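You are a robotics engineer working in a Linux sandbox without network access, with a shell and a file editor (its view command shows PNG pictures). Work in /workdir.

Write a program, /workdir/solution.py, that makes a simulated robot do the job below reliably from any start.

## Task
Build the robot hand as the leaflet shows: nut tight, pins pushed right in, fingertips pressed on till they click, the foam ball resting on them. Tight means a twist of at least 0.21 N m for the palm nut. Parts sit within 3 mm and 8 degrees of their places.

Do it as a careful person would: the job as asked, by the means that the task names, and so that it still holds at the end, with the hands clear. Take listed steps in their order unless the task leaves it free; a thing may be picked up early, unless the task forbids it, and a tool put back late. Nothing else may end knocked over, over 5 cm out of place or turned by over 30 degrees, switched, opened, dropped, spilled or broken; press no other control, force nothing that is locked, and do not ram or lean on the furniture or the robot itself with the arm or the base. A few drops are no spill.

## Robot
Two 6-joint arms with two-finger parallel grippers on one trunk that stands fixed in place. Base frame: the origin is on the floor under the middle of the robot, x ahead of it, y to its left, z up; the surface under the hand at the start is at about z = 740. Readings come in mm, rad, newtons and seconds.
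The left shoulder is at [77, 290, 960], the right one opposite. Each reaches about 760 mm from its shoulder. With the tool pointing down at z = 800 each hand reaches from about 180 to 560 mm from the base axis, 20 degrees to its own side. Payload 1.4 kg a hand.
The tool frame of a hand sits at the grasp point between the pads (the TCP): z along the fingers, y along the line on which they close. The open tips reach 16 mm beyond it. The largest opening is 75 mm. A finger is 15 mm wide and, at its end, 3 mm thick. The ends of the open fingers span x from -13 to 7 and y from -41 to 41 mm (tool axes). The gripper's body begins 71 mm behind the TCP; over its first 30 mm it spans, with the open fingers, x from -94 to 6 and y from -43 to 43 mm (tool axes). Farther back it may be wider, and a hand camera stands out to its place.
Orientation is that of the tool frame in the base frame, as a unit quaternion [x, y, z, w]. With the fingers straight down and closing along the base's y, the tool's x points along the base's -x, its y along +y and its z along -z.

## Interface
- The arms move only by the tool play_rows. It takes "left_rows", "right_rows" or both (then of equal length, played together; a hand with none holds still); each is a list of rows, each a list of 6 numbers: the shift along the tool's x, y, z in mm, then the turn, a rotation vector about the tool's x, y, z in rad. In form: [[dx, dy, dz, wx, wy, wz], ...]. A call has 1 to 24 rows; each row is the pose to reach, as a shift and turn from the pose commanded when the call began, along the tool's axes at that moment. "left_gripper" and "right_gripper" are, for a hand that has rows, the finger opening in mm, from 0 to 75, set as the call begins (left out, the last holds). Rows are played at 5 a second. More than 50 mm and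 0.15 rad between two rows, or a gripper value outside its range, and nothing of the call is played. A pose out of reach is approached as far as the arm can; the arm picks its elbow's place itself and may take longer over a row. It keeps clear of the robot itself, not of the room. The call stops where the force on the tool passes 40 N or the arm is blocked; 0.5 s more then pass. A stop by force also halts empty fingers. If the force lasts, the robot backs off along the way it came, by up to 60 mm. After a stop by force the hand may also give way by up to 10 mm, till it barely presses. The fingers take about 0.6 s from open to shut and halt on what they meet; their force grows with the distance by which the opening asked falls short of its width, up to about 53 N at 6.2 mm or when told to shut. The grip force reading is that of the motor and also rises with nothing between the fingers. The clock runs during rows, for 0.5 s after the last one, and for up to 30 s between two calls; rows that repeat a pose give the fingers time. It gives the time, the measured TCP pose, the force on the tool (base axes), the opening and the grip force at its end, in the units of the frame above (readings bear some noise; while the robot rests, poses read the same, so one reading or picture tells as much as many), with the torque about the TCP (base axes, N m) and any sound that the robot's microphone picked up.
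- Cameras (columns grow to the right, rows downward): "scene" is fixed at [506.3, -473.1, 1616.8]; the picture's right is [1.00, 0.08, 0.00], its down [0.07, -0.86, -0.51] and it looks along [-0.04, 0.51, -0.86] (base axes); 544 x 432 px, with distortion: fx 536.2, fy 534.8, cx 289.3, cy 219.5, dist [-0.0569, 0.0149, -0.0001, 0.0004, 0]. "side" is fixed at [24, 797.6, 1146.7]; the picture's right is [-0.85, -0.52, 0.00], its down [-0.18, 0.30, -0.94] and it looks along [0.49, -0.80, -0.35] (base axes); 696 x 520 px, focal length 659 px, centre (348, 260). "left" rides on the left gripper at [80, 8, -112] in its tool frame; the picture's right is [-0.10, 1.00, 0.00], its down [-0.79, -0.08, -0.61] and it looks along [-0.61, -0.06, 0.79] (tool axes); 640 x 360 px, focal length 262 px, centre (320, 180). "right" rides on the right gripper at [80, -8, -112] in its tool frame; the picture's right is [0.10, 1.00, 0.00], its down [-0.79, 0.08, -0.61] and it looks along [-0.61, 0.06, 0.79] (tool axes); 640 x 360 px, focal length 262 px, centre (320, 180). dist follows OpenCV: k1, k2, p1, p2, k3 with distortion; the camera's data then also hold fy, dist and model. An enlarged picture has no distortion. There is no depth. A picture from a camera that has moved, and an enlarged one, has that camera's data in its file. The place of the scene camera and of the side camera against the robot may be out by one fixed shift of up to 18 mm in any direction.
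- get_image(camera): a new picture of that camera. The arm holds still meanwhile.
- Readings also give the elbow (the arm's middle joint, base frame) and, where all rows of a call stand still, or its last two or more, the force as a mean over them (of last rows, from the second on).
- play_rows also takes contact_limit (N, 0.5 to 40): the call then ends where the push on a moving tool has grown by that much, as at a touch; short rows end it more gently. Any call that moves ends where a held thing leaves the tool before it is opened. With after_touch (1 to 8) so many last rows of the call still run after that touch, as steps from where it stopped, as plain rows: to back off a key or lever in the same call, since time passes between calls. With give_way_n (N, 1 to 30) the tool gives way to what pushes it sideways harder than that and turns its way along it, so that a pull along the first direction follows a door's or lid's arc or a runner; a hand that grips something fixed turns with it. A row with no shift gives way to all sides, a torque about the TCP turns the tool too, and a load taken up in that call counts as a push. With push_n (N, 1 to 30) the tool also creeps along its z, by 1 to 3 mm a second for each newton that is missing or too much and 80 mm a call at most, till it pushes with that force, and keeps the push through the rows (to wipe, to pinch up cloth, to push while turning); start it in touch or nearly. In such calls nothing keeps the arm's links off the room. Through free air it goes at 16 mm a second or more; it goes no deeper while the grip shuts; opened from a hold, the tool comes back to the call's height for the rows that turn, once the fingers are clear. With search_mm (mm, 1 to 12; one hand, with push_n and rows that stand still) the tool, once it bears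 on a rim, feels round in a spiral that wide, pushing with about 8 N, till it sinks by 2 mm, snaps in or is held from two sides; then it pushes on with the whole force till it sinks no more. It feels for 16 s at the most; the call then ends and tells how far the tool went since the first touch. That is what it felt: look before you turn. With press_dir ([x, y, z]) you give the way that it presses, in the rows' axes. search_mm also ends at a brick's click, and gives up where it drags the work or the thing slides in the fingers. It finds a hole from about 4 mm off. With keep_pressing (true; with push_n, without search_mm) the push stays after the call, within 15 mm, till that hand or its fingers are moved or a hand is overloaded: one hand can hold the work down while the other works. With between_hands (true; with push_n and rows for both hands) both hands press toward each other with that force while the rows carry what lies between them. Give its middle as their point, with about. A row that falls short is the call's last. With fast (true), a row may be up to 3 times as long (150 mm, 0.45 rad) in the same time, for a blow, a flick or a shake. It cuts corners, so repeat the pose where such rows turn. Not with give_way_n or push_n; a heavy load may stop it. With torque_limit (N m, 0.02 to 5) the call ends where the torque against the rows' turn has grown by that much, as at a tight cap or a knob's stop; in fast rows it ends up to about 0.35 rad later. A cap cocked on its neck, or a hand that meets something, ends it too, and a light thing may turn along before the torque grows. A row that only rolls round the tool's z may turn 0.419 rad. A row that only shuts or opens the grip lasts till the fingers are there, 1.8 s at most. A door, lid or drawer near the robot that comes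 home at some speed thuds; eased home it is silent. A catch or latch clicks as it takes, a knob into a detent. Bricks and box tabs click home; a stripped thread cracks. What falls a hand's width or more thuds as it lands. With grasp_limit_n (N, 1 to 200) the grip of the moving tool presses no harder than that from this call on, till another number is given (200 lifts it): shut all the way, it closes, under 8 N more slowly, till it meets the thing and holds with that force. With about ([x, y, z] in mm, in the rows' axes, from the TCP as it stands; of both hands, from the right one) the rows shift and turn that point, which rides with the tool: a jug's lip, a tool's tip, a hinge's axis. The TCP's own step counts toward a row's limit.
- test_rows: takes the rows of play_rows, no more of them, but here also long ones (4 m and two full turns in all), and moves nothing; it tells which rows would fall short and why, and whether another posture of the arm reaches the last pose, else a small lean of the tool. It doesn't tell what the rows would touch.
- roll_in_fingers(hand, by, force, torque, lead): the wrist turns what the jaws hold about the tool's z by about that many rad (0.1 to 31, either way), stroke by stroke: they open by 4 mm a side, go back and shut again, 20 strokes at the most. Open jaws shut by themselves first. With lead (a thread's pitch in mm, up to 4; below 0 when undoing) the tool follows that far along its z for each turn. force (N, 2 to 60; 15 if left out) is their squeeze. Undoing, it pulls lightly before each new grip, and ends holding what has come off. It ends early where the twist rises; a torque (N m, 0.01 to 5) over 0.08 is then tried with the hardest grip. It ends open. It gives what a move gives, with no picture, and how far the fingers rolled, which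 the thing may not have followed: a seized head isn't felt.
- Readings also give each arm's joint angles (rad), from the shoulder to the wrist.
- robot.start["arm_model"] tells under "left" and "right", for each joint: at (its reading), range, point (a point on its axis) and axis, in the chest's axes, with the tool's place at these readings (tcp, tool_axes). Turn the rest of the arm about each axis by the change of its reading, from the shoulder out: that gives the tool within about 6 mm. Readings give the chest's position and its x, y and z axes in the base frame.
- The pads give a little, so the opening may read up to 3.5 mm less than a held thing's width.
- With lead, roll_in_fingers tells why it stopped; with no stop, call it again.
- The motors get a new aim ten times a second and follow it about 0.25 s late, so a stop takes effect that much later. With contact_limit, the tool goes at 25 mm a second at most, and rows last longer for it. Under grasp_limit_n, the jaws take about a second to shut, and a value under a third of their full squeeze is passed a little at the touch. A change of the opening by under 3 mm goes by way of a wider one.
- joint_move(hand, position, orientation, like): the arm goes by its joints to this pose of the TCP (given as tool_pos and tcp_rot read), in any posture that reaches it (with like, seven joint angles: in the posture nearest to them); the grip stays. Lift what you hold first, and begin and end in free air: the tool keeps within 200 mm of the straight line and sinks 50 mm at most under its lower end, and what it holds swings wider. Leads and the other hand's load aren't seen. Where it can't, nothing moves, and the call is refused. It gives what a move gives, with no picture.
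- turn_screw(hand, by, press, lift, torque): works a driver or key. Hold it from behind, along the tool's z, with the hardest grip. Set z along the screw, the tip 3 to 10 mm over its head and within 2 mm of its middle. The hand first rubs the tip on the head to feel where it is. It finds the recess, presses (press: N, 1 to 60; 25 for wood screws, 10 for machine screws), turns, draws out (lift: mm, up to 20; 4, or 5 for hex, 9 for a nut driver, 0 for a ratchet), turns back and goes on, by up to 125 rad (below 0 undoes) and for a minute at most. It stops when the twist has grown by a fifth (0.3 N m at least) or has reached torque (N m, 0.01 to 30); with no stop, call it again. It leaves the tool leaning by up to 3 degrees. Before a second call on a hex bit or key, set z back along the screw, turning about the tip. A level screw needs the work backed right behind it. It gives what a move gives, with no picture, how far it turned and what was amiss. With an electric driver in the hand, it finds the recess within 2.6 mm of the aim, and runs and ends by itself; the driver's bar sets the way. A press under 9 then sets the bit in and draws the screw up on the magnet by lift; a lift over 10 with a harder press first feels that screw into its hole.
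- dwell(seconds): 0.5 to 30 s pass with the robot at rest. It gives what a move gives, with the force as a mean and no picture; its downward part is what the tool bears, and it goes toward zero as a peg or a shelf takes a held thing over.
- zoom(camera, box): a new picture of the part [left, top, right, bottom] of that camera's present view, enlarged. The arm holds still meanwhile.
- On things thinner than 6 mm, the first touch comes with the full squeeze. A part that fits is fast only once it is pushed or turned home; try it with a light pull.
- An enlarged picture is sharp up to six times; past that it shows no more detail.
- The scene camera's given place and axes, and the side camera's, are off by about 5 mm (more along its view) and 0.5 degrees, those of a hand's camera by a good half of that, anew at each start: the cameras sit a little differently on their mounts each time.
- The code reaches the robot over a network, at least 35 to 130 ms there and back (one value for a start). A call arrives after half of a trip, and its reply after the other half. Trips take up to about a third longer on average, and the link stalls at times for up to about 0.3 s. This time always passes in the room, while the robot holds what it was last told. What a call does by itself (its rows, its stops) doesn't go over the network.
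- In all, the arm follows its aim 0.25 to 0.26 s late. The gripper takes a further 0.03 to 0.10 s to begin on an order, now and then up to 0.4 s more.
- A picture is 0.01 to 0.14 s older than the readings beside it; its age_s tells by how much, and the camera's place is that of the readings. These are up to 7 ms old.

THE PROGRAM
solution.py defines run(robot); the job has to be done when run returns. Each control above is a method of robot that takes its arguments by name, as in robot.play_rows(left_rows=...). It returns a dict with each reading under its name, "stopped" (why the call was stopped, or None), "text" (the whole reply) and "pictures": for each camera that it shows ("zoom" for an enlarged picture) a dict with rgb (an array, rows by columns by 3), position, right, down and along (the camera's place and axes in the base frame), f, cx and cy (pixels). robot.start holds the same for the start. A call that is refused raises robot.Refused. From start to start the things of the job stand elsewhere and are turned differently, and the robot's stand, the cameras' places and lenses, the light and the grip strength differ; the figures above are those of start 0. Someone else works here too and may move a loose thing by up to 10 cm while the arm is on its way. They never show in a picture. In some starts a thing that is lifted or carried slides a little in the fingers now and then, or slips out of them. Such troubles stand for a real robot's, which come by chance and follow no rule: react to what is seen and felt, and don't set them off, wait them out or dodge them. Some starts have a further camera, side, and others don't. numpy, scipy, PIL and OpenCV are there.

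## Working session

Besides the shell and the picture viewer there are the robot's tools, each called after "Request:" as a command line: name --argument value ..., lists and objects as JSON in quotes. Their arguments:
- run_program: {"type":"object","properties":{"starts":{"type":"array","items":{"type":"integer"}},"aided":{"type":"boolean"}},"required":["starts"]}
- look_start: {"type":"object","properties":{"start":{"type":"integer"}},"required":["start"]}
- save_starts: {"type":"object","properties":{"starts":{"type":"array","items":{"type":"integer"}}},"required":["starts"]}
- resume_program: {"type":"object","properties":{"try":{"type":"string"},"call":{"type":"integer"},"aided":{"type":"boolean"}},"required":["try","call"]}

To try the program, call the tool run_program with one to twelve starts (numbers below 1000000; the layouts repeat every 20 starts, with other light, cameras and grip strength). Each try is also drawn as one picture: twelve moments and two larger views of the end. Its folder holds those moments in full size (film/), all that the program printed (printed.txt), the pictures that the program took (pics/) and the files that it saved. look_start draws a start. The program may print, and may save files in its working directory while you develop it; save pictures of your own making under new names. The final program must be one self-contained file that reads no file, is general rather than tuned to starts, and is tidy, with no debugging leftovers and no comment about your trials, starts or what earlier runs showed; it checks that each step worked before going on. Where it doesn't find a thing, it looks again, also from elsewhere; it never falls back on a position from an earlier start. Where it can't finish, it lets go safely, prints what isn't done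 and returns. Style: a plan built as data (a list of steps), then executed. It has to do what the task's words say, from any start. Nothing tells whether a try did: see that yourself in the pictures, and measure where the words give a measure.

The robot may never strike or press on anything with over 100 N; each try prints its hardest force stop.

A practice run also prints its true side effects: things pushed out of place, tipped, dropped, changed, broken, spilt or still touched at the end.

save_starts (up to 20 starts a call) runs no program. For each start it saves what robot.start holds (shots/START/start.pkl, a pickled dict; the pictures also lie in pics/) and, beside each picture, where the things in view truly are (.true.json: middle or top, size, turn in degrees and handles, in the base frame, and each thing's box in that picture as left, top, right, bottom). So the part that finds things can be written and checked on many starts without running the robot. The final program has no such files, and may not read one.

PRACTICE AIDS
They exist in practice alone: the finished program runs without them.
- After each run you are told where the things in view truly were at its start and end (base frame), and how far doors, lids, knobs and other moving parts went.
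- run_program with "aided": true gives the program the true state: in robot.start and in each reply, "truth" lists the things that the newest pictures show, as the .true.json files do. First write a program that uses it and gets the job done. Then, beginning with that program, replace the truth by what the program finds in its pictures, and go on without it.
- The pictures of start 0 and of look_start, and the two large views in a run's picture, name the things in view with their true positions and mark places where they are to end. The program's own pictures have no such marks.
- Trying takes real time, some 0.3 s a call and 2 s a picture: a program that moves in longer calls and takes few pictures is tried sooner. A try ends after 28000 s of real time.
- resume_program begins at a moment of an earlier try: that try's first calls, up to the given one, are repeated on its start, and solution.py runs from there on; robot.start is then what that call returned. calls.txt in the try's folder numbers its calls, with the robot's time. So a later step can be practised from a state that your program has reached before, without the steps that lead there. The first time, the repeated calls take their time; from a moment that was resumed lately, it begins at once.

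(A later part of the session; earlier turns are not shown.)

```bash
cd /workdir && cat src/e_arm.py src/j_plan.py
```

```text
# ---------------------------------------------------------------- one arm and its camera

NO_LOAD = np.zeros(6)


class Setback(Exception):
    """Something went wrong that a fresh attempt may put right."""


class Astray(Setback):
    """A part is not where it should be."""

    def __init__(self, text, part):
        super().__init__(text)
        self.part = part


def wrench(force=(0, 0, 0), torque=(0, 0, 0)):
    return np.r_[force, torque].astype(float)


def zoom_box(picture, T, centre, radius):
    """The part of a camera's picture that shows a ball of this radius."""
    height, width = picture["rgb"].shape[:2]
    x, y, depth = carry(inv(T), centre)
    scale = picture["f"] / max(depth, 30)
    half = np.array([width / height, 1]) * np.clip(radius * scale, height / 12, height / 2)
    middle = np.clip([picture["cx"] + x * scale, picture["cy"] + y * scale], half, (width, height) - half)
    return [int(round(value)) for value in (*(middle - half), *(middle + half))]


class Arm:
    """Moves in true poses. The errors are the joints' zeros, their sag, and the shift and tilt of the foot."""
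    SPRINGS = np.array([80, 80, 80, 10, 10, 10.0])
    USUAL = np.r_[np.zeros(6), 0, 0.015, 0.01, 0.07, 0.05, 0, np.zeros(6)]
    SCATTER = np.r_[np.full(6, 0.06), 0, 0.02, 0.02, 0.04, 0.04, 0, 10, 10, 5, 0.012, 0.012, 0]

    def __init__(self, robot, side):
        self.robot, self.side, self.lens = robot, side, robot.start["pictures"][side]
        self.chain = Chain(robot.start["arm_model"][side], np.array(robot.start["chest position"]))
        self.errors, self.sightings, self.earlier = self.USUAL, [], []
        self.note(robot.start)
        self.sent, self.goal, self.lead = self.read, self.T, np.zeros(6)
        self.stalk, self.mounts = np.array([80, 7.85 * np.sign(self.chain.foot[1]), -111.6]), []
        self.camera = pose((inv(self.read) @ camera_pose(self.lens))[:3, :3], self.stalk)
        self.held, self.grip, self.origin, self.load, self.neighbour = None, None, None, NO_LOAD, np.zeros((0, 4))
        self.retreat, self.clear, self.halted, self.swaying, self.heard = None, 75.0, False, False, ""

    def note(self, reply):
        self.reply = reply
        self.read = pose(Rotation.from_quat(reply[f"{self.side}_tcp_rot"]).as_matrix(), reply[f"{self.side}_tool_pos"])
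        self.width = reply[f"{self.side}_grip_width"]

    @property
    def q(self):
        q = self.chain.inverse(self.read)
        return np.array(self.reply[f"{self.side}_joint angles"])[Chain.USED] if np.isnan(q).any() else q

    @property
    def T(self):
        return self.true(self.q)

    def _footing(self, errors):
        return shift(*self.chain.points[0]) @ from_row(errors[12:]) @ shift(*-self.chain.points[0])

    def _levers(self, q):
        return -self.chain.jacobian(q, (-44, 0, -110))[2]

    def true(self, q):
        """Where the tool is when the joints read q."""
        sagged = q + self.errors[:6] + self.errors[6:12] * self._levers(q)
        return self._footing(self.errors) @ self.chain.forward(sagged)

    def rough_joints(self, poses):
        return self.chain.inverse(inv(self._footing(self.errors)) @ poses) - self.errors[:6]

    def slack(self, poses):
        return self.chain.slack(self.rough_joints(poses))

    def joints(self, T):
        """What the joints read when the tool is at T."""
        q = self.rough_joints(T)
        if np.isnan(q).any():
            raise Setback(f"out of the {self.side} arm's reach")
        return q - self.errors[6:12] * self._levers(q)

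    def learn(self, T):
        """Takes in that the tool truly is at T now. Sightings from an earlier place may lie a little off together."""
        self.sightings.append((self.q, self._levers(self.q), inv(T)))

        def misses(shares):
            errors = self.USUAL + shares[:18] * self.SCATTER
            footing = self._footing(errors)
            places = (self.sightings, footing), (self.earlier, standing(*shares[18:] * (12, 12, 0.02), 0) @ footing)
            rows = [to_row(back @ foot @ self.chain.forward(q + errors[:6] + errors[6:12] * levers))
                    for sightings, foot in places for q, levers, back in sightings]
            return np.r_[np.ravel(rows / np.repeat([0.5, 0.0025], 3)), shares]

        self.errors = self.USUAL + least_squares(misses, np.zeros(21), method="lm").x[:18] * self.SCATTER
        self.goal = self.true(self.chain.inverse(self.sent) - self.lead)

    def play(self, path, opening=None, **options):
        """Plays a path of joint angles. Any stop but one on torque is a setback."""
        poses, last = [], self.sent
        for q in path:
            T = self.chain.forward(q)
            count = int(max(np.divide(gap(last, T), (48, 0.145)))) + 1
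            poses += [blend(last, T, (k + 1) / count) for k in range(count)]
            last = T
        if opening is not None:
            options[f"{self.side}_gripper"] = float(np.clip(opening, 0, 75))
        for chunk in np.array_split(poses or [self.sent], max(1, -(-len(poses) // 24))):
            rows = [to_row(inv(self.sent) @ T).tolist() for T in chunk]
            self.note(self.robot.play_rows(**{f"{self.side}_rows": rows}, **options))
            self.sent, self.heard = chunk[-1], self.heard + str(self.reply.get("heard", ""))
            if self.reply["stopped"] or "out of reach" in self.reply["text"]:
                self.goal, self.lead, self.load = self.T, np.zeros(6), self.burden()
                self.sent, self.halted = self.chain.forward(self.q + self.strain(self.q, self.load)), True
                if "torque_limit" not in options:
                    raise Setback(f"the {self.side} arm {self.reply['stopped'] or 'fell short'}")
                return

    def set_jaws(self, opening, squeeze=200.0):
        self.play([], opening, grasp_limit_n=squeeze)

    def burden(self):
        return wrench(EZ * self.held.kind.weight) if self.held else NO_LOAD

    def strain(self, q, load):
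        """How far the soft joints have to be led to bear a force and torque at the TCP."""
        return self.chain.jacobian(q).T @ load / self.SPRINGS if load.any() else 0.0

    def follow(self, poses, load=None, **options):
        """Goes through true poses, a row each, while the load that the tool bears changes to load."""
        loads = np.linspace(self.load, self.load if load is None else load, len(poses) + 1)[1:]
        path = [q + self.lead + self.strain(q, part) for q, part in zip(map(self.joints, poses), loads)]
        self.goal, self.load = poses[-1], loads[-1]
        self.play(path, **options)

    def glide(self, T, step=12.0, rows=1, **options):
        """Goes in a straight line, at most step mm a row."""
        count = max(rows, int(max(np.divide(gap(self.goal, T), (step, step / 120)))) + 1)
        self.follow([blend(self.goal, T, (k + 1) / count) for k in range(count)], **options)

    def settle(self, T, within=1.0, step=12.0):
        """Goes to T and leads the joints against their friction till the readings agree, or at least nearly."""
        if T is not self.goal:
            self.glide(T, step)
        for leeway in (1, 1, 1, 2.5, 2.5, 2.5):
            if gap(self.T, T)[0] < leeway * within:
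                break
            self.lead = np.clip(self.lead + 0.7 * (self.joints(T) - self.q), -0.03, 0.03)
            self.follow([T])

    def back_off(self):
        """Leaves close quarters for the pose of retreat; with no part held, eases off and opens first."""
        if self.retreat is not None:
            if not self.held:
                self.lead = np.zeros(6)
                self.follow([self.T] * 3, NO_LOAD)
                self.set_jaws(self.clear)
            retreat, self.retreat = self.retreat, None
            self.glide(retreat, load=self.burden())

    def sweep(self, path):
        """Travels along a path of joint angles."""
        self.lead, self.goal, self.swaying = np.zeros(6), self.true(path[-1]), True
        self.play([q + self.strain(q, self.load) for q in path])
        if self.halted and not self.held:
            self.halted = False
            if max(np.divide(gap(self.sent, self.read), (6, 0.03))) > 1:
                self.sent = self.read
                self.play(path[-1:])

    def calm(self):
        """Stands still till the soft arm has stopped swaying. Where an empty hand rests hints at what was sent."""
        for _ in range(3 * self.swaying):
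            before, self.swaying = self.read, False
            self.play([])
            if gap(before, self.read)[0] < 2:
                self.sent = blend(self.sent, self.read, 0 if self.held else 0.25)
                break

    def look(self, centre=None, radius=None):
        """A view from the hand, enlarged round a point if one is given."""
        self.calm()
        if centre is None:
            picture = self.robot.get_image(camera=self.side)["pictures"][self.side]
        else:
            box = zoom_box(self.lens, self.T @ self.camera, centre, radius)
            picture = self.robot.zoom(camera=self.side, box=box)["pictures"]["zoom"]
        self.note(self.reply)
        given = camera_pose(picture)
        self.mounts.append(np.r_[given[:3, 3] - carry(self.read, self.stalk), to_row(inv(self.read) @ given)[3:]])
        offset, twist = np.split(np.median(self.mounts, axis=0), 2)
        self.read = shift(*-offset) @ given @ turn(-twist) @ shift(*-self.stalk)
        return View(picture, self.T @ self.camera)

    def find_camera(self):
        """Measures how the camera sits on the gripper from the jaws' outlines."""
        fit = Fit(EYE, doubt(EYE, self.camera, 2.5, 0.2))
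        guesses = [shift(*far * self.camera[:3, 2]) for far in range(-18, 19, 3)]
        for opening in (75, 45, 15):
            self.set_jaws(opening)
            view, shape = self.look(self.T[:3, 3], 32), jaws(self.width)
            view.T = self.camera
            starts = [fit.T] if fit.length else slide(view, shape, guesses, reach=10)
            fit = max((refine(view, shape, fit, start=T) for T in starts), key=lambda f: f.score)
        if fit.score < GOOD + 0.1:
            self.glide(self.goal @ turn(EZ * 12 * DEG))
            raise Setback(f"the {self.side} camera does not make out the jaws")
        self.camera = inv(fit.T) @ self.camera


# ---------------------------------------------------------------- where to build

ROUND = [turn(EZ * k * THIRD) for k in range(3)]
CUP, DECK, PALM, CRADLE = shift(23, 0, 30), shift(z=72), shift(z=8), shift(z=106.5)
SOCKET, EYELET = shift(53, 0, 7.2), shift(53, -15.4, 21) @ QUARTER @ FLAT


def site_costs(handler, places, yaws):
    """How awkward the job is with the wrist base at each place and yaw, and which parts are in the way there."""
    bench, arms = handler.bench, handler.arms
    decks = np.array([standing(*place, yaw) @ DECK for place in places for yaw in yaws])
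    hand = np.vstack([PLATE.skin, *(carry(third @ SOCKET, FINGER.skin) for third in ROUND)])
    hull, near = gripper(40).skin(16), shift(280, 0, TABLE + 95) @ DOWN

    def seating(options, seat, out):
        homes, ways, cramped = np.array([decks @ third @ seat for third in ROUND]), list(product(arms, options)), []
        read = {arm: arm.chain.forward(arm.rough_joints(near)) @ inv(near) @ homes for arm in arms}
        for arm, grasp in ways:
            shape, tools = gripper(grasp.width + 9), (grasp.tool, shift(*out) @ grasp.tool)
            points = np.vstack([carry(T, hull) for T in tools])
            points = points[carry(homes[0, 0], points)[:, 2] < bench.board[2] + 15]
            rear = (read[arm][:, :len(yaws), 0, :3] @ points.T).min(2, initial=0)
            clear = read[arm][..., 0, 3] + np.tile(rear, len(places)) - bench.board[0]
            fits = all(shape.distance(carry(inv(seat @ T), hand)).min() > 2 for T in tools)
            cramped.append(np.where(fits & (clear > 29), np.maximum(55 - clear, 0) ** 2 / 500, np.inf))
        return efforts(ways, homes, homes[..., :3, :3] @ out) + cramped

    def picking(part):
        radius, height = (72, 115) if part.kind in (MOTOR, PLATE, NUT) else (84, 200)
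        source = handler.source(part)
        table = np.full((len(source.ways), len(places)), np.inf)
        for way, k in np.argwhere(source.efforts < 1):
            if k % 3 == 0 or part.kind.fold < 24:
                points = carry(source.poses[k] @ source.ways[way][1].tool, hull)
                clear = cdist(places, points[points[:, 2] < TABLE + height, :2]).min(1) > radius
                table[way, clear] = np.minimum(table[way, clear], max(source.efforts[way, k], source.cost(way)))
        table[:, cdist(places, carry(part.T, part.kind.skin)[:, :2]).min(1) < 76] = np.inf
        return table

    sockets = seating(FINGER.grasps, SOCKET, 54 * EZ)
    fingers = np.array([(np.repeat(picking(f), len(yaws), 1)[:, None] + sockets).min(0) for f in bench.sort(FINGER)])
    hops = (sockets[:, :, None] + sockets[:, None]).min(0)
    fingers = np.minimum(fingers, (fingers[:, :, None] + hops).min(1) + DETOUR)
    costs = np.min([fingers[order, range(3)].sum(0) for order in permutations(range(3))], axis=0)
    costs += seating(PIN.grasps, EYELET, 58 * EZ).min(0).sum(0)
    costs += np.minimum(seating(CLAMPS, EYELET, FINGER.hover * EX).min(0), 3).sum(0) / 2
    nuts = decks[::len(yaws), None] @ PALM @ NUT.turns
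    strokes = efforts([(arm, NUT.grasps[0]) for arm in arms], nuts, (NUT.hover + 20) * EZ)
    sweep = np.isfinite(strokes).sum(2).max(0)
    blocked = {p: np.isinf(picking(p).min(0)) for p in bench.parts if p.kind not in (BASE, FINGER)}
    extra = np.where(sweep > 8, 0.15 * np.maximum(15 - sweep, 0), np.inf) + 0.2 * sum(blocked.values())
    costs = costs.reshape(len(places), -1)
    nudged = np.minimum(np.maximum(np.roll(costs, 1, 1), np.roll(costs, -1, 1)), costs + 8)
    return 0.6 * costs + 0.4 * nudged + extra[:, None], blocked


# ---------------------------------------------------------------- the job

@dataclass(eq=False)
class Step:
    """An action of the Builder. Most concern a named part of a kind, which has its seat on a named host."""
    text: str
    action: callable
    name: str = None
    kind: Kind = None
    host: str = None
    seat: np.ndarray = None


class Builder(Handler):
    ATTEMPTS = 9

    def __init__(self, robot, plan):
        super().__init__(robot)
        self.plan, self.todo, self.named = plan, list(plan), {}

    def home(self, step):
        return self.named[step.host].T @ step.seat

    def wake(self, step):
        for arm in self.arms:
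            arm.find_camera()
        view = self.overview()
        fit = find(view, BASE, BASE.rests, self.bench.area, height=12)
        if fit.score > FOUND:
            self.scene = view.T = shift(z=TABLE - fit.T[2, 3]) @ view.T
        self.bench.discover(view, KINDS)
        self.bench.chart(view)

    def take_bearings(self, step):
        self.muster([BASE])
        base = self.named[BASE.name] = self.bench.base
        base.T = standing(*base.centre[:2], heading(base.T[:3, 0]))
        for arm in sorted(self.arms, key=lambda a: a not in self.out):
            self.calibrate(arm)

    def count_parts(self, step):
        self.muster(KINDS)

    def bring_in(self, base):
        """Slides the wrist base nearer if it stands where it is too heavy for an arm to lift."""
        if np.linalg.norm(self.nearest_foot(base) - base.centre[:2]) > LIFTING_REACH:
            lane = min(self.lanes(base), key=lambda option: option[0], default=None)
            if lane:
                self.tow(base, *lane[1:])

    def set_base(self, step):
        """Stands the wrist base where both arms can work all round it, and clears that place first."""
        self.muster(KINDS)
        bench, base = self.bench, self.bench.base
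        self.bring_in(base)
        places = GRID[::7, ::7][bench.margin[::7, ::7] > 78]
        reach = np.linalg.norm(places - self.nearest_foot(base), axis=1)
        places = np.vstack([base.T[:2, 3], places[(places[:, 0] > 300) & (reach < 500)]])
        yaws = heading(base.T[:3, 0]) + np.arange(0, THIRD, 10 * DEG)
        costs, blocked = site_costs(self, places, yaws)
        middle = np.mean([part.centre[:2] for part in bench.parts], axis=0)
        costs += 0.001 * cdist(places, places[:1]) + (cdist(places, [middle]) / 500) ** 2
        costs[0, 0] -= 0.4
        place, yaw = np.unravel_index(costs.argmin(), costs.shape)
        site = standing(*places[place], yaws[yaw])
        for part in (p for p in blocked if blocked[p][place]):
            self.put_aside(part, reserved=[balls(carry(site, Shape().round((82, 0), (82, 190)).skin(12)), 2)])
        if place or yaw:
            target = partial(Site, self.ways(BASE.grasps), site @ BASE.turns, EZ * BASE.hover)
            self.put_down(self.fetch(base, lambda part: target(bench.cloud(part))))

    def target(self, step, part, rest=None):
        """The holds on a part in its seat. A pin may go in turned any way, but rather with a flat on top."""
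        home, kind, ways = self.home(step), step.kind, self.ways((rest or part.rest).grasps)
        turns = NUT.turns if kind is PIN else kind.turns
        site = Site(ways, home @ turns, home[:3, 2] * (kind.depth + 30), self.bench.cloud(part))
        site.efforts += 0.7 * (np.arange(len(turns)) * kind.fold % len(turns) > 0)
        return site

    def cost(self, step, part):
        return transfer(self.source(part), self.target(step, part))[0]

    def detour(self, step, part, stop):
        """The cost if a finger is first stood in the socket of a later step and gripped anew there."""
        if step.kind is not FINGER or stop is step:
            return np.inf
        return self.cost(stop, part) + transfer(*(self.target(s, part, UPRIGHT) for s in (stop, step)))[0] + DETOUR

    def alike(self, step):
        return [s for s in self.todo if s.kind is step.kind and s.action is step.action]

    def allot(self, steps):
        """The least cost of doing like steps with the loose parts, and the part for the first of them."""
        self.muster([steps[0].kind])
        parts = self.bench.sort(steps[0].kind)
        costs = np.array([[min(self.cost(s, p), self.detour(s, p, steps[-1]), 9) for s in steps] for p in parts])
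        seated = [gap(p.T, self.home(steps[0]))[0] < 20 for p in parts]
        costs[:, 0] = np.where(seated, -99, 1.01 * costs[:, 0])
        total, order = min((costs[order, range(len(steps))].sum(), order) for order in permutations(range(len(parts))))
        return total, parts[order[0]]

    def number_sockets(self, step):
        """Lets that socket come last which serves best as a stop for the other fingers."""
        steps, plate = [s for s in self.todo if s.kind is FINGER], self.named[PLATE.name]
        plate.T = plate.T @ ROUND[np.argmin([self.allot(steps[k:] + steps[:k])[0] for k in range(3)])]

    def mount_finger(self, step):
        """Mounts a finger, by way of a free socket if it has fallen or if no one grasp serves."""
        if step.name in self.named:
            return self.mount(step)
        self.muster([FINGER])
        free = [s for s in self.alike(step) if all(gap(p.T, self.home(s))[0] > 20 for p in self.bench.sort(FINGER))]
        for part in (p for p in self.bench.sort(FINGER) if p.rest is not UPRIGHT):
            source = self.source(part)
            if source.choice():
                self.lodge(min(free, key=lambda s: self.journey(part, source, self.target(s, part))[0]), part)
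            else:
                self.unblock(part)
            return self.mount_finger(step)
        part = self.allot(self.alike(step))[1]
        stop = min(free, key=partial(self.detour, step, part), default=step)
        if self.detour(step, part, stop) < self.cost(step, part):
            self.lodge(stop, part)
        self.mount(step, part)

    def lodge(self, step, part):
        """Stands a finger in the socket of a step for the time being."""
        try:
            self.mount(step, part)
        finally:
            self.named.pop(step.name, part).built = False

    def mount(self, step, part=None):
        """Puts a part in its seat, and looks whether it is there."""
        if step.name not in self.named:
            part = part or self.allot(self.alike(step))[1]
            self.stand_up(part)
            hold = self.fetch(part, partial(self.target, step))
            self.insert(hold, self.named[step.host], step.seat)
            arm = hold.arm
            part.T, part.built, arm.held, self.named[step.name] = arm.T @ arm.grip.T, True, None, part
            arm.back_off()
        if step.kind is not TIP and self.offset(step) > step.kind.stages[-1][1] + 1:
            self.named.pop(step.name).built = False
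            raise Setback(f"the {step.name} is not in its seat")

    def offset(self, step):
        part = self.named[step.name]
        return self.inspect((self.out or self.arms)[0], part, nearest_like(part.kind, self.home(step), part.T))

    def tighten(self, step):
        nut = self.named[step.name]
        source = self.source(nut, NUT.grasps[:1])
        ways = [way for way in range(len(source.ways)) if source.best(way)]
        if not ways:
            raise Setback("no hand gets at the nut")
        hold = source.best(max(ways, key=lambda way: np.isfinite(source.efforts[way]).sum()))
        self.reach_for(nut, replace(hold, opening=36))
        self.screw(hold.arm, nut, max((inv(self.home(step)) @ nut.T)[2, 3], 0))
        hold.arm.retreat = shift(z=hold.hover) @ hold.arm.T
        hold.arm.back_off()
        if self.offset(step) > 1.5:
            raise Setback("the nut is not down on the plate")

    def clamp(self, step):
        """Squeezes a pin right in, with one jaw on its head and one behind its socket."""
        pin = self.named[step.name]
        hold = Site(self.ways(CLAMPS), self.home(step)[None], EZ * FINGER.hover, self.bench.cloud(pin)).choice()
        if hold:
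            self.reach_for(pin, replace(hold, opening=75))
            hold.arm.set_jaws(0)
            beyond, hold.arm.clear = hold.arm.width - CLAMPED, hold.opening
            hold.arm.back_off()
            if abs(beyond) < 0.7:
                pin.T = nearest_like(PIN, self.home(step), pin.T)
                return
        if self.offset(step) > (0.5 if hold else 1.5):
            raise Setback(f"the {step.name} is not right in")

    def withdraw(self, step):
        for arm in self.arms:
            self.park(arm)

    def recover(self, setback):
        """Gets the hands clear and empty, and looks for what has gone astray."""
        for arm in self.arms:
            if arm.held and arm.width < 4:
                setback, arm.held = Astray("dropped", arm.held), None
                setback.part.T = arm.T
            arm.back_off()
        if isinstance(setback, Astray) and setback.part.built:
            if len(self.bench.built) == 1:
                self.todo[:] = [s for s in self.plan if s in self.todo or s.kind is BASE]
            self.search(self.bench.rediscover, setback.part.centre if all(a.sightings for a in self.arms) else None)
        if isinstance(setback, Astray) and not setback.part.built:
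            self.bench.parts = [p for p in self.bench.parts if p is not setback.part]
            self.muster([setback.part.kind], setback.part.centre)
        elif self.way:
            self.shunned.append(self.way)
        for arm in self.arms:
            if arm.held:
                self.put_back(arm)

    def work(self):
        """Does the steps in turn, each again after a setback; gives the last setback if one cannot be done."""
        setback, failed = None, []
        while self.todo and failed.count(self.todo[0]) < self.ATTEMPTS:
            try:
                if setback:
                    self.recover(setback)
                self.todo[0].action(self, self.todo[0])
                self.todo, self.shunned, setback = self.todo[1:], [], None
            except Exception as error:
                print(f"{self.todo[0].text}: {error}")
                setback, failed = error, [*failed, self.todo[0]]
        return setback


def make_plan():
    def mounting(name, kind, host, seat, action=Builder.mount):
        return Step(f"put the {name} on the {host}", action, name, kind, host, seat)

    thirds = list(zip(("first", "second", "third"), ROUND))
    nut = mounting(NUT.name, NUT, PLATE.name, PALM)
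    pins = [mounting(f"{nth} pin", PIN, PLATE.name, third @ EYELET) for nth, third in thirds]
    return [
        Step("look over the table", Builder.wake),
        Step("take the arms' bearings", Builder.take_bearings),
        Step("count the parts", Builder.count_parts),
        Step("stand the wrist base within reach", Builder.set_base, kind=BASE),
        Step("take the arms' bearings there", Builder.take_bearings, kind=BASE),
        *(mounting(f"{nth} motor", MOTOR, BASE.name, third @ CUP) for nth, third in thirds),
        mounting(PLATE.name, PLATE, BASE.name, DECK),
        nut,
        replace(nut, text="tighten the palm nut", action=Builder.tighten),
        Step("number the sockets", Builder.number_sockets),
        *(mounting(f"{nth} finger", FINGER, PLATE.name, third @ SOCKET, Builder.mount_finger) for nth, third in thirds),
        *(s for pin in pins for s in (pin, replace(pin, text=f"push the {pin.name} right in", action=Builder.clamp))),
        *(mounting(f"{nth} fingertip", TIP, f"{nth} finger", PEG) for nth, _ in thirds),
        mounting(BALL.name, BALL, PLATE.name, CRADLE),
        Step("take the hands away", Builder.withdraw),
    ]


def run(robot):
    builder = Builder(robot, make_plan())
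    setback = builder.work()
    if builder.todo:
        for action in (builder.recover, builder.withdraw):
            with suppress(Exception):
                action(setback)
        print("Not done: " + "; ".join(step.text for step in builder.todo))
    else:
        print("The hand is built.")
```

```bash
cd /workdir && cat src/c_parts.py src/g_reach.py; cat /tmp/w/d1.py
```

```text
# ---------------------------------------------------------------- the parts and the gripper

DOWN = pose(np.diag([-1.0, 1, -1]))
QUARTER, FLAT = turn(EZ * 90 * DEG), turn(-EY * 90 * DEG)
JAW_TIP = 14.9
PEG = shift(-31.95, 0, 86.35)
GREEN, LIGHT, DARK, BLUE, RED, ORANGE, BRASS, WOOD, KNOWN = range(9)


def base_shape():
    cup = Shape().tube(13.2, 16.5, 30, 46).rings((13.2, 46), (16.5, 46.9), (16.5, 30)).flank((16.5, 30), (16.5, 46.9))
    shape = Shape().round((61, 0), (61, 12), sides=24).rings((61, 11.5), (61, 1.3))
    shape.round((45.85, 12), (45.85, 27.8), (43.7, 30), sides=24).flank((45.85, 12), (45.85, 27.8))
    shape.rings((45.85, 12), (45.85, 27.8)).around(Shape().add(cup, shift(23)))
    shape.around(Shape().add(Shape().rings((1.12, 13.5)), turn(EZ * 30 * DEG) @ shift(54)), 6)
    return shape.lathe((4, 30), (4, 91.7)).rings((2.96, 92.9))


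def motor_shape():
    shape = Shape().lathe((13, 0.55), (13, 41.35)).lathe((2.95, 42.1), (2.95, 47.7), (1.8, 49))
    return shape.rings((13, 0.55), (13.27, 20.8), (13.27, 27), (13, 29.8), (13, 41.35), (2.95, 42.1), (1.8, 49))


def plate_shape():
    half, thick, top = 14.5, 7.2, 30.8
    arm = Shape().solid(corners((0, 67), (-half, half), (0, thick)))
    arm.solid(corners((39, 67), (-half, half), (thick, top)))
    for z in (0, thick):
        arm.line((11, -half, z), (67, -half, z), (67, half, z), (11, half, z))
    for x, y, _ in corners((39, 67), (-half, half), (0,)):
        arm.line((x, y, thick), (x, y, top))
    for box in (((39, 67), (-half, half), (top,)), ((43.7, 62.3), (-7.35, 7.35), (top,))):
        arm.line(*corners(*box)[[0, 1, 3, 2]], closed=True)
    arm.add(Shape().rings((3.9, thick)), shift(23))
    arm.add(Shape().rings((3.7, half)), shift(53, 0, 21) @ turn(EX * 90 * DEG))
    return Shape().around(arm).rings((4.35, thick))


def nut_shape():
    shape = Shape().lathe((14, 3.4), (14, 13.5)).lathe((9.15, 0.3), (9.15, 3.4))
    return shape.rings((14, 3.4), (13.9, 13.5), (4.3, 14), (9.15, 0.3), (4.3, 0))


def finger_shape():
    outline = np.array([(7, 0), (7, 26.6), (21.6, 56.6), (-24.2, 86.35), (-39.9, 86.35), (-39.9, 78.65),
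                        (5.05, 52.7), (-7, 26), (-7, 0)])
    faces = [np.insert(outline, 1, y, axis=1) for y in (-6.97, 6.97)]
    shape = Shape().line(*faces[0], closed=True).line(*faces[1], closed=True)
    for a, b in zip(*faces):
        shape.line(a, b)
    for link in ([0, 1, 7, 8], [1, 2, 6, 7], [2, 3, 4, 5, 6]):
        shape.solid(np.vstack([face[link] for face in faces]))
    shape.add(Shape().lathe((2.95, 0), (2.95, 8.15), (2, 9)).rings((2.95, 0), (2.95, 8.15)), PEG)
    return shape.add(Shape().rings((6.1, -7.3), (6.1, 7.3)), shift(12, 0, 55) @ turn(EX * 90 * DEG))


def pin_shape():
    ends = [circle(9.06, z, (30 + 60 * np.arange(6)) * DEG) for z in (0.1, 15.8)]
    shape = Shape().solid(np.vstack(ends)).line(*ends[0], closed=True).line(*ends[1], closed=True)
    for a, b in zip(*ends):
        shape.line(a, b)
    return shape.lathe((1.4, -27.7), (2.95, -26), (2.95, 0.1)).rings((1.4, -27.7), (2.95, -26), (2.95, 0.1))


def jaw_shape():
    inner = [(5.49, 0, JAW_TIP), (5.8, 0, 0.8), (6.03, 3.22, -51.4)]
    outer = [(5.49, 2.97, JAW_TIP), (5.99, 7.56, -12.4), (6.07, 21.63, -46.1)]
    rear = [(-6.18, 0, JAW_TIP), (-26.7, 0.5, -9.4), (-45.6, 2.1, -29.4)]
    shape = Shape().line(*outer).line(outer[0], inner[0], *rear)
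    shape.solid(inner[:2] + outer[:2] + rear[:2] + [(-6.18, 2.97, JAW_TIP), (-26.7, 6, -9.4)])
    shape.solid(inner[1:] + outer[1:] + rear[1:] + [(-45.6, 14, -29.4), (-26.7, 6, -9.4), (-45.6, 21.6, -51.4)])
    return shape.solid([rear[2], (-45.6, 14, -29.4), inner[2], outer[2], *corners((-94, 6), (3.3, 21.6), (-62, -71))])


def wrist_shape():
    """The gripper's body, the camera on its stick and the wrist."""
    shape = Shape().solid(corners((-94, 6), (-44, 44), (-101, -71))).solid(corners((-5, 85), (-14, 14), (-131, -116)))
    shape.solid(carry(shift(80, 0, -112) @ turn(-EY * 38 * DEG), corners((-14, 14), (-22, 22), (-28, 0))))
    return shape.add(Shape().round((42, -101), (42, -200), sides=8), shift(-44))


JAW, WRIST, MIRROR = jaw_shape(), wrist_shape(), np.diag([1.0, -1, 1, 1])


def jaws(opening):
    return Shape().add(JAW, shift(0, opening / 2)).add(JAW, shift(0, -opening / 2) @ MIRROR)


def gripper(opening):
    return jaws(opening).add(WRIST)


@dataclass(eq=False)
class Grasp:
    """The tool's pose in the part's frame, the part's width there, and how little the grasp is liked.

    The jaws come and go square to their closing line, except in a skew grasp, which they leave along their own axis.
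    """
    tool: np.ndarray
    width: float
    cost: float
    skew: bool = False


def grasps(place, width, leans=(0, 11, 22, 33, 44, 54, -11, -22, -33, -44), dislike=1.0):
    """Grasps from above a place, leaning about the jaws' line; the jaws' lowest corner is level with it."""
    found = []
    for lean in np.array(leans) * DEG:
        rise = 5.9 * (np.cos(lean) + abs(np.sin(lean)))
        tool = place @ shift(z=rise) @ turn(-EY * lean) @ DOWN @ shift(z=5.9 - JAW_TIP)
        found.append(Grasp(tool, width, lean ** 2 * (dislike if lean > 0 else 2)))
    return found


def either_way(place, width, **more):
    return grasps(place, width, **more) + grasps(place @ turn(EZ * np.pi), width, **more)


def poking(yaw, lean, roll):
    """The shut jaws with their tip just over a spot; the angles are in degrees."""
    tool = standing(0, 0, yaw * DEG, 4) @ turn(-EY * lean * DEG) @ DOWN @ turn(EZ * roll * DEG)
    return Grasp(tool @ shift(z=-JAW_TIP), 0, lean / 70, skew=True)


@dataclass(eq=False)
class Rest:
    """A way in which a part can lie on the table, and the grasps that take it from there."""
    T: np.ndarray
    grasps: list


def fallen(T, place, width, **more):
    return Rest(T, either_way(inv(T) @ place, width, **more))


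def fallen_finger(side):
    """A finger on its flat side is taken by the middle link."""
    flat = turn(EX * side * 90 * DEG)
    place = shift(5, 0, 37) @ turn(-EY * 65 * DEG) @ inv(flat) @ shift(z=-5)
    options = grasps(place, 13.5, (-52, -44, -33, -22, -11, 11, 33))
    options += grasps(place @ shift(-2) @ turn(EZ * np.pi), 13.5, (-11, 11, 33))
    return Rest(shift(z=7.2) @ flat, [replace(grasp, cost=0, skew=True) for grasp in options])


@dataclass(eq=False)
class Kind:
    """A sort of part.

    colours: the least share of each; gloss: the share that may mirror the table; fold: its symmetry about z.
    It enters its seat along its own -z and meets it depth mm from home.
    hover: how far over it the open jaws stop to look; waist: the height about which it looks much the same reversed.
    stages: how far from home it is aimed on its way in, and how far from home it may then still be.
    pushes: the forces (N) that it is pushed in with; nudge: how far the aim is moved after a miss.
    sinks: how far from home it may be let go; pace: how far it is carried in a row.
    rests: the usual one comes first, and each is a quarter turn from the one before.
    """
    name: str
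    shape: Shape
    colours: dict
    rests: list
    count: int = 1
    fold: int = 24
    hover: float = 60.0
    waist: float = 0.0
    depth: float = 0.0
    stages: tuple = ()
    pushes: tuple = (2.0, 4.0)
    gloss: float = 0.0
    nudge: float = 1.2
    sinks: float = 4.0
    pace: float = 24.0
    squeeze: float = 200.0
    weight: float = 0.0

    def __post_init__(self):
        points = self.shape.points()
        self.middle = (points.min(0) + points.max(0)) / 2 * (1 if self.fold == 1 else EZ)
        self.radius = np.linalg.norm(points - self.middle, axis=1).max()
        self.turns = np.array([turn(EZ * 2 * np.pi * k / self.fold) for k in range(self.fold)])
        self.skin, self.grasps = self.shape.skin(), self.rests[0].grasps

    def rest(self, T):
        return max(self.rests, key=lambda rest: ((rest.T @ self.turns)[:, 2, :3] @ T[2, :3]).max())

    def resting(self, rest, place, step):
        """The poses that look different, a step of yaw apart, with the middle over a place on the table."""
        period = 2 * np.pi / self.fold if abs(rest.T[2, 2]) > 0.9 else 2 * np.pi
        centred = shift(*-carry(rest.T, self.middle)[:2]) @ rest.T
        yaws = np.arange(0, period - 0.01, step) if period > 1 else [0.0]
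        return [standing(*place[:2], yaw) @ centred for yaw in yaws]


BASE = Kind("wrist base", base_shape(), {LIGHT: 0.1, DARK: 0.15},
            [Rest(EYE, [grasp for yaw in range(0, 120, 20)
                        for grasp in grasps(standing(0, 0, yaw * DEG, 60), 8, (0, 8, 15, 22, 28, 34))])],
            fold=3, hover=48, gloss=0.1, weight=12.3)
MOTOR = Kind("motor", motor_shape(), {LIGHT: 0.01, DARK: 0, BLUE: 0.04},
             [Rest(EYE, grasps(shift(z=21), 26) + grasps(shift(z=29), 26, (56,), dislike=2)),
              fallen(shift(z=13) @ FLAT, shift(-29, 0, 5.5), 26)],
             count=3, waist=21, depth=17, stages=((12, 13), (0, 3)), gloss=0.25, weight=1)
PLATE = Kind("palm plate", plate_shape(), {LIGHT: 0.4}, [Rest(EYE, either_way(shift(53, 0, 11) @ QUARTER, 28))],
             fold=3, depth=21, stages=((15, 17), (0, 3)), gloss=0.3, weight=2)
NUT = Kind("palm nut", nut_shape(), {BRASS: 0.6},
           [Rest(EYE, grasps(shift(z=3), 28)), fallen(shift(z=14) @ FLAT, shift(-10.5, 0, 6.5), 28),
            fallen(shift(z=13.7) @ DOWN, shift(z=2), 28)],
           hover=45, waist=8.45, depth=13, stages=((4, 9.5),), sinks=10.5)
FINGER = Kind("finger", finger_shape(), {BLUE: 0.85},
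              [Rest(shift(z=8) @ turn(-EY * 2 * DEG), either_way(shift(z=52), 14)), fallen_finger(1), fallen_finger(-1),
               Rest(shift(z=6.5) @ turn(-EY * 67.3 * DEG), either_way(shift(6, 0, 50), 14))],
              count=3, fold=1, hover=65, depth=24, stages=((19, 20), (0, 3)), nudge=2.5, sinks=11)
PIN = Kind("pin", pin_shape(), {RED: 0.4},
           [fallen(shift(z=7.9) @ FLAT, shift(-9, 0, 2.4), 18.1, dislike=4),
            fallen(shift(z=15.9) @ DOWN, shift(z=2), 18.1)],
           count=3, fold=6, hover=40, depth=27, stages=((23, 23.5), (14, 16), (0, 8)), pushes=(1.2, 2.8), sinks=9)
TIP = Kind("fingertip", Shape().lathe((8, 0), (8, 12.3)).globe(8, 12.3).rings((8, 0)), {ORANGE: 0.6},
           [Rest(EYE, grasps(shift(z=3), 16)), fallen(shift(z=8) @ FLAT, shift(-10.5, 0, 2), 16)],
           count=3, hover=45, waist=9.5, depth=9, stages=((4, 6),))
BALL = Kind("foam ball", Shape().globe(24.9, 25), {LIGHT: 0.85}, [Rest(EYE, grasps(shift(z=16), 50))],
            depth=9, stages=((0, 5),), pushes=(0.7,), sinks=6, pace=12, squeeze=8)
UPRIGHT = FINGER.rests[0]
KINDS = (BASE, PLATE, FINGER, BALL, MOTOR, NUT, PIN, TIP)
CLAMPS, CLAMPED = either_way(inv(FLAT) @ shift(6, 0, -5) @ QUARTER, 55), 46.1
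TOWS = [grasp for yaw in range(0, 360, 15) for grasp in grasps(standing(0, 0, yaw * DEG, 62), 8, (34, 44, 54))]
POKES = [poking(*angles) for angles in product(range(0, 360, 12), (10, 40, 68), (0, 90, -90))]
HOLDER = Shape().solid(corners((-13, 13), (-13, 13), (-1, 21)))


# ---------------------------------------------------------------- reach, room and routes

FAR = 30.0
DETOUR = 0.8
BOARD = np.array([80, 0, -15])


def room(arm, shape, T, cloud):
    """The free space, up to FAR, between a cloud of balls and the arm with this shape at its tool."""
    cloud = np.vstack([cloud, arm.neighbour])
    local, points = carry(inv(T), cloud[:, :3]), shape.points()
    pad = FAR + cloud[:, 3:]
    near = ((local > points.min(0) - pad) & (local < points.max(0) + pad)).all(1)
    free = (shape.distance(local[near]) - cloud[near, 3] - 4 * (local[near, 2] < -60)).min() if near.any() else FAR
    links = arm.chain.links(arm.rough_joints(T))
    read = links[-1] @ arm.chain.tool
    elbow, knuckle, hinge = (carry(T @ inv(read) @ links[j], arm.chain.points[j]) for j in (2, 3, 4))
    motor, high = hinge + 0.75 * (hinge - carry(T, arm.chain.wrist)), cloud[cloud[:, 2] > TABLE + 70]
    for bone in (elbow - knuckle, motor - knuckle):
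        along = np.clip((high[:, :3] - knuckle) @ bone / (bone @ bone), 0, 1)
        apart = np.linalg.norm(high[:, :3] - knuckle - np.outer(along, bone), axis=1)
        free = min(free, (apart - high[:, 3]).min() - 48)
    above = carry(T, points[points[:, 2] < -40])[:, 2].min() - TABLE
    before = (carry(read, points) - arm.chain.points[0] - BOARD)[:, ::2].max(1).min() - 20
    return min(FAR, free, above, before)


@dataclass
class Hold:
    """An arm that has a part, at one of its like poses, in a grasp."""
    arm: Arm
    grasp: Grasp
    T: np.ndarray
    opening: float
    hover: float
    cost: float


def efforts(ways, poses, out):
    """How awkward each (arm, grasp) is with a part at each pose, coming and going along out."""
    table = []
    for arm, grasp in ways:
        tools = poses @ grasp.tool
        q = arm.rough_joints(tools)
        above = (tools[..., 2, :3] @ WRIST.points().T).min(-1) + tools[..., 2, 3] > TABLE + 2
        tools[..., :3, 3] += out
        slack = np.minimum(arm.chain.slack(q), arm.slack(tools))
        bend = ((q - (arm.chain.low + arm.chain.high) / 2)[..., 4:] ** 2) @ (0.2, 0.03)
        square = np.abs((tools[..., :3, 1] * unit(out)).sum(-1)) < 0.2
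        cost = grasp.cost / 2 + 8 * np.maximum(0.25 - slack, 0) ** 2 + bend
        table.append(np.where((square | grasp.skew) & above & (slack > 0.05), cost, np.inf))
    return np.array(table)


class Site:
    """The holds on a part at any of some poses, for each (arm, grasp)."""

    def __init__(self, ways, poses, out, cloud):
        self.ways, self.poses, self.out, self.cloud = ways, poses, out, cloud
        self.efforts, self.known = efforts(ways, poses, out), {}

    def best(self, way):
        """The best hold of a way that leaves room, or None."""
        if way not in self.known:
            self.known[way] = None
            for k in np.argsort(self.efforts[way])[:48]:
                if self.efforts[way, k] < self.cost(way):
                    self._try(way, k)
        return self.known[way]

    def cost(self, way):
        return self.best(way).cost if self.best(way) else np.inf

    def choice(self):
        return self.best(min(range(len(self.ways)), key=self.cost))

    def _try(self, way, k):
        arm, grasp = self.ways[way]
        for play, penalty in ((20, 0), (9, 0.15)):
            shape, free = gripper(grasp.width + play).add(jaws(grasp.width)), FAR
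            for share, rise, sway in ((0, 0, 0), (1, 0, 6), (0.25, 0, 0), (0.55, 0, 0), (1, 35, 6), (1, 80, 6)):
                if free > 1:
                    T = shift(*self.out * share + EZ * rise) @ self.poses[k] @ grasp.tool
                    free = min(free, room(arm, shape, T, self.cloud) - sway)
            cost = self.efforts[way, k] + penalty + 0.03 * max(7 - free, 0) ** 2
            if free > 1 and cost < self.cost(way):
                self.known[way] = Hold(arm, grasp, self.poses[k], grasp.width + play, self.out[2], cost)
            if free > 5:
                break


def transfer(source, target):
    """The least cost of taking a part from one site to another in one grasp, and the two holds."""
    bounds = source.efforts.min(1) + target.efforts.min(1)
    found = np.inf, None, None
    for way in np.argsort(bounds):
        if bounds[way] < found[0] and source.best(way) and source.cost(way) + target.cost(way) < found[0]:
            found = source.cost(way) + target.cost(way), source.best(way), target.best(way)
    return found


def toll(poses, *ends):
    """The cost of carrying a part between each pose and the ends."""
    return sum(0.001 * np.linalg.norm((poses - T)[..., :2, 3], axis=-1) for T in ends)


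def relay(source, target, stops, most=2):
    """The like for a way over the fewest of the stops, where the grasp or the arm changes; gives the first leg."""
    between, site = efforts(source.ways, stops, source.out).min(2), partial(Site, out=source.out, cloud=source.cloud)
    before, after = ((between.T + [end.cost(way) for way in range(len(end.ways))]).min(1) for end in (source, target))
    ends = source.poses[0], target.poses[0]
    tolls = toll(stops[:, 0], *ends) - toll(*ends)
    found, bounds = (np.inf, None, None), before + after + tolls
    for tries, k in enumerate(np.argsort(bounds)[:300]):
        if bounds[k] + 0.02 * tries >= found[0]:
            break
        stop = site(source.ways, stops[k])
        first, take, leave = transfer(source, stop)
        found = min(found, (first + transfer(stop, target)[0] + tolls[k], take, leave), key=lambda leg: leg[0])
    if np.isinf(found[0]) and most > 1:
        for stop in (site(source.ways, stops[k]) for k in np.argsort(after + tolls)[:100]):
            last = transfer(stop, target)[0]
            if np.isfinite(last):
                first, take, leave = relay(source, stop, stops, most - 1)
                return first + DETOUR + last, take, leave
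    return found


def paced(arm, stops, step):
    """Rows of joint angles through the stops, gentle at both ends."""
    fine = np.vstack([np.linspace(a, b, 8, endpoint=False) for a, b in zip(stops, stops[1:])] + [stops[-1]])
    poses = [arm.chain.forward(q) for q in fine]
    marks = np.cumsum([0] + [max(np.divide(gap(a, b), (step, 0.14))) + 1e-6 for a, b in zip(poses, poses[1:])])
    speeds = np.r_[0.4, 0.8, np.ones(max(0, int(marks[-1] - 1.5))), 0.8, 0.4, 0.1]
    wanted = np.cumsum(speeds) / speeds.sum() * marks[-1]
    return np.array([np.interp(wanted, marks, angles) for angles in fine.T]).T


def route(arm, goal, shape, cloud):
    """A path of joint angles to goal that keeps clear: straight, or higher and nearer to the arm's foot.

    A held part is kept low over the table for as long as there is room.
    """
    ends = [arm.goal, goal]
    end_room = [room(arm, shape, T, cloud) for T in ends]

    def raised(T, rise, draw):
        inward = np.r_[unit(arm.chain.foot - T[:2, 3]), 0]
        moved = shift(*inward * min(draw, max(np.linalg.norm(arm.chain.foot - T[:2, 3]) - 250, 0)) + EZ * rise) @ T
        leaning = spun(moved, moved[:3, 3], np.cross(EZ, inward), range(0, 70, 4))
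        return next((M for M in leaning if arm.slack(M) > min(0, arm.slack(T) - 0.01)), T)

    def shortfall(T):
        wanted = min(20, *(free - 1.5 + 0.1 * gap(T, end)[0] for free, end in zip(end_room, ends)))
        return max(0.0, wanted - room(arm, shape, T, cloud)) / max(wanted, 6)

    def ways():
        back, top = (ends[0] - goal)[:3, 3], max(T[2, 3] for T in ends)
        for rise, short in product((0, 30), (100, 150)):
            if arm.held and back[2] + rise < -30 and np.linalg.norm(back[:2]) > short:
                beside = shift(*unit(back[:2]) * short) @ goal
                yield raised(ends[0], rise, 0), raised(beside, back[2] + rise, 0), raised(beside, rise, 0)
        for rise, draw in sorted(product((0, 40, 80, 130, 190), (0, -60, 70, 150)), key=lambda d: np.abs(d).sum()):
            up, down = ([raised(T, 0.7 * (top + rise - T[2, 3]), 0), raised(T, top + rise - T[2, 3], draw)]
                        for T in ends)
            yield *up, *down[::-1]

    tried = []
    for between in ways():
        if arm.slack(np.array(between)).min() < min(0, arm.slack(np.array(ends)).min() - 0.01):
            continue
        stops = [arm.joints(T) for T in (ends[0], *between, goal)]
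        lack = max(shortfall(arm.true(q)) for q in paced(arm, stops, 18.0))
        tried.append((lack, stops))
        if lack == 0:
            break
    lack, stops = min(tried, key=lambda pair: pair[0])
    if lack > 0.9:
        raise Setback(f"no clear way for the {arm.side} arm")
    return paced(arm, stops, 10.0 if lack > 0.3 else arm.held.kind.pace if arm.held else 36.0)
import sys; sys.path.insert(0,'/workdir/tools')
from fuzz import *
class R: start=None; Refused=Exception
w=load(R,'047_start228/state_69.pkl'); b=w.bench
print('board',b.board,[a.chain.points[0] for a in w.arms])
pin=min(b.sort(PIN),key=lambda p:p.centre[0]); print(pin.centre,pin.T[:3,2])
s=w.source(pin)
for way,(arm,g) in enumerate(s.ways):
    k=np.argmax(s.poses[:,2,:3]@pin.rest.T[2,:3]); T=s.poses[k]@g.tool
    if arm.slack(T)>-0.1:
        sh=gripper(27)
        def bef(T):
            read=arm.chain.forward(arm.rough_joints(T)); return (carry(read,sh.points())-arm.chain.points[0]-BOARD)[:,::2].max(1).min()-20
        print(arm.side[0],'z',np.round(T[:3,2],2)*10,'x',np.round(T[:3,0],2)*10,'eff %.2f'%s.efforts[way,k],'slack %.2f %.2f'%(arm.slack(T),arm.slack(shift(z=40)@T)),'room',np.array([room(arm,sh,shift(z=h)@T,s.cloud) for h in (0,40,75,120)]),'bef',np.array([bef(shift(z=h)@T) for h in (0,40,75,120)]))
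Image.fromarray(draw(w)).save('/tmp/m.png')
print(list(w.ways_out(pin)))
```

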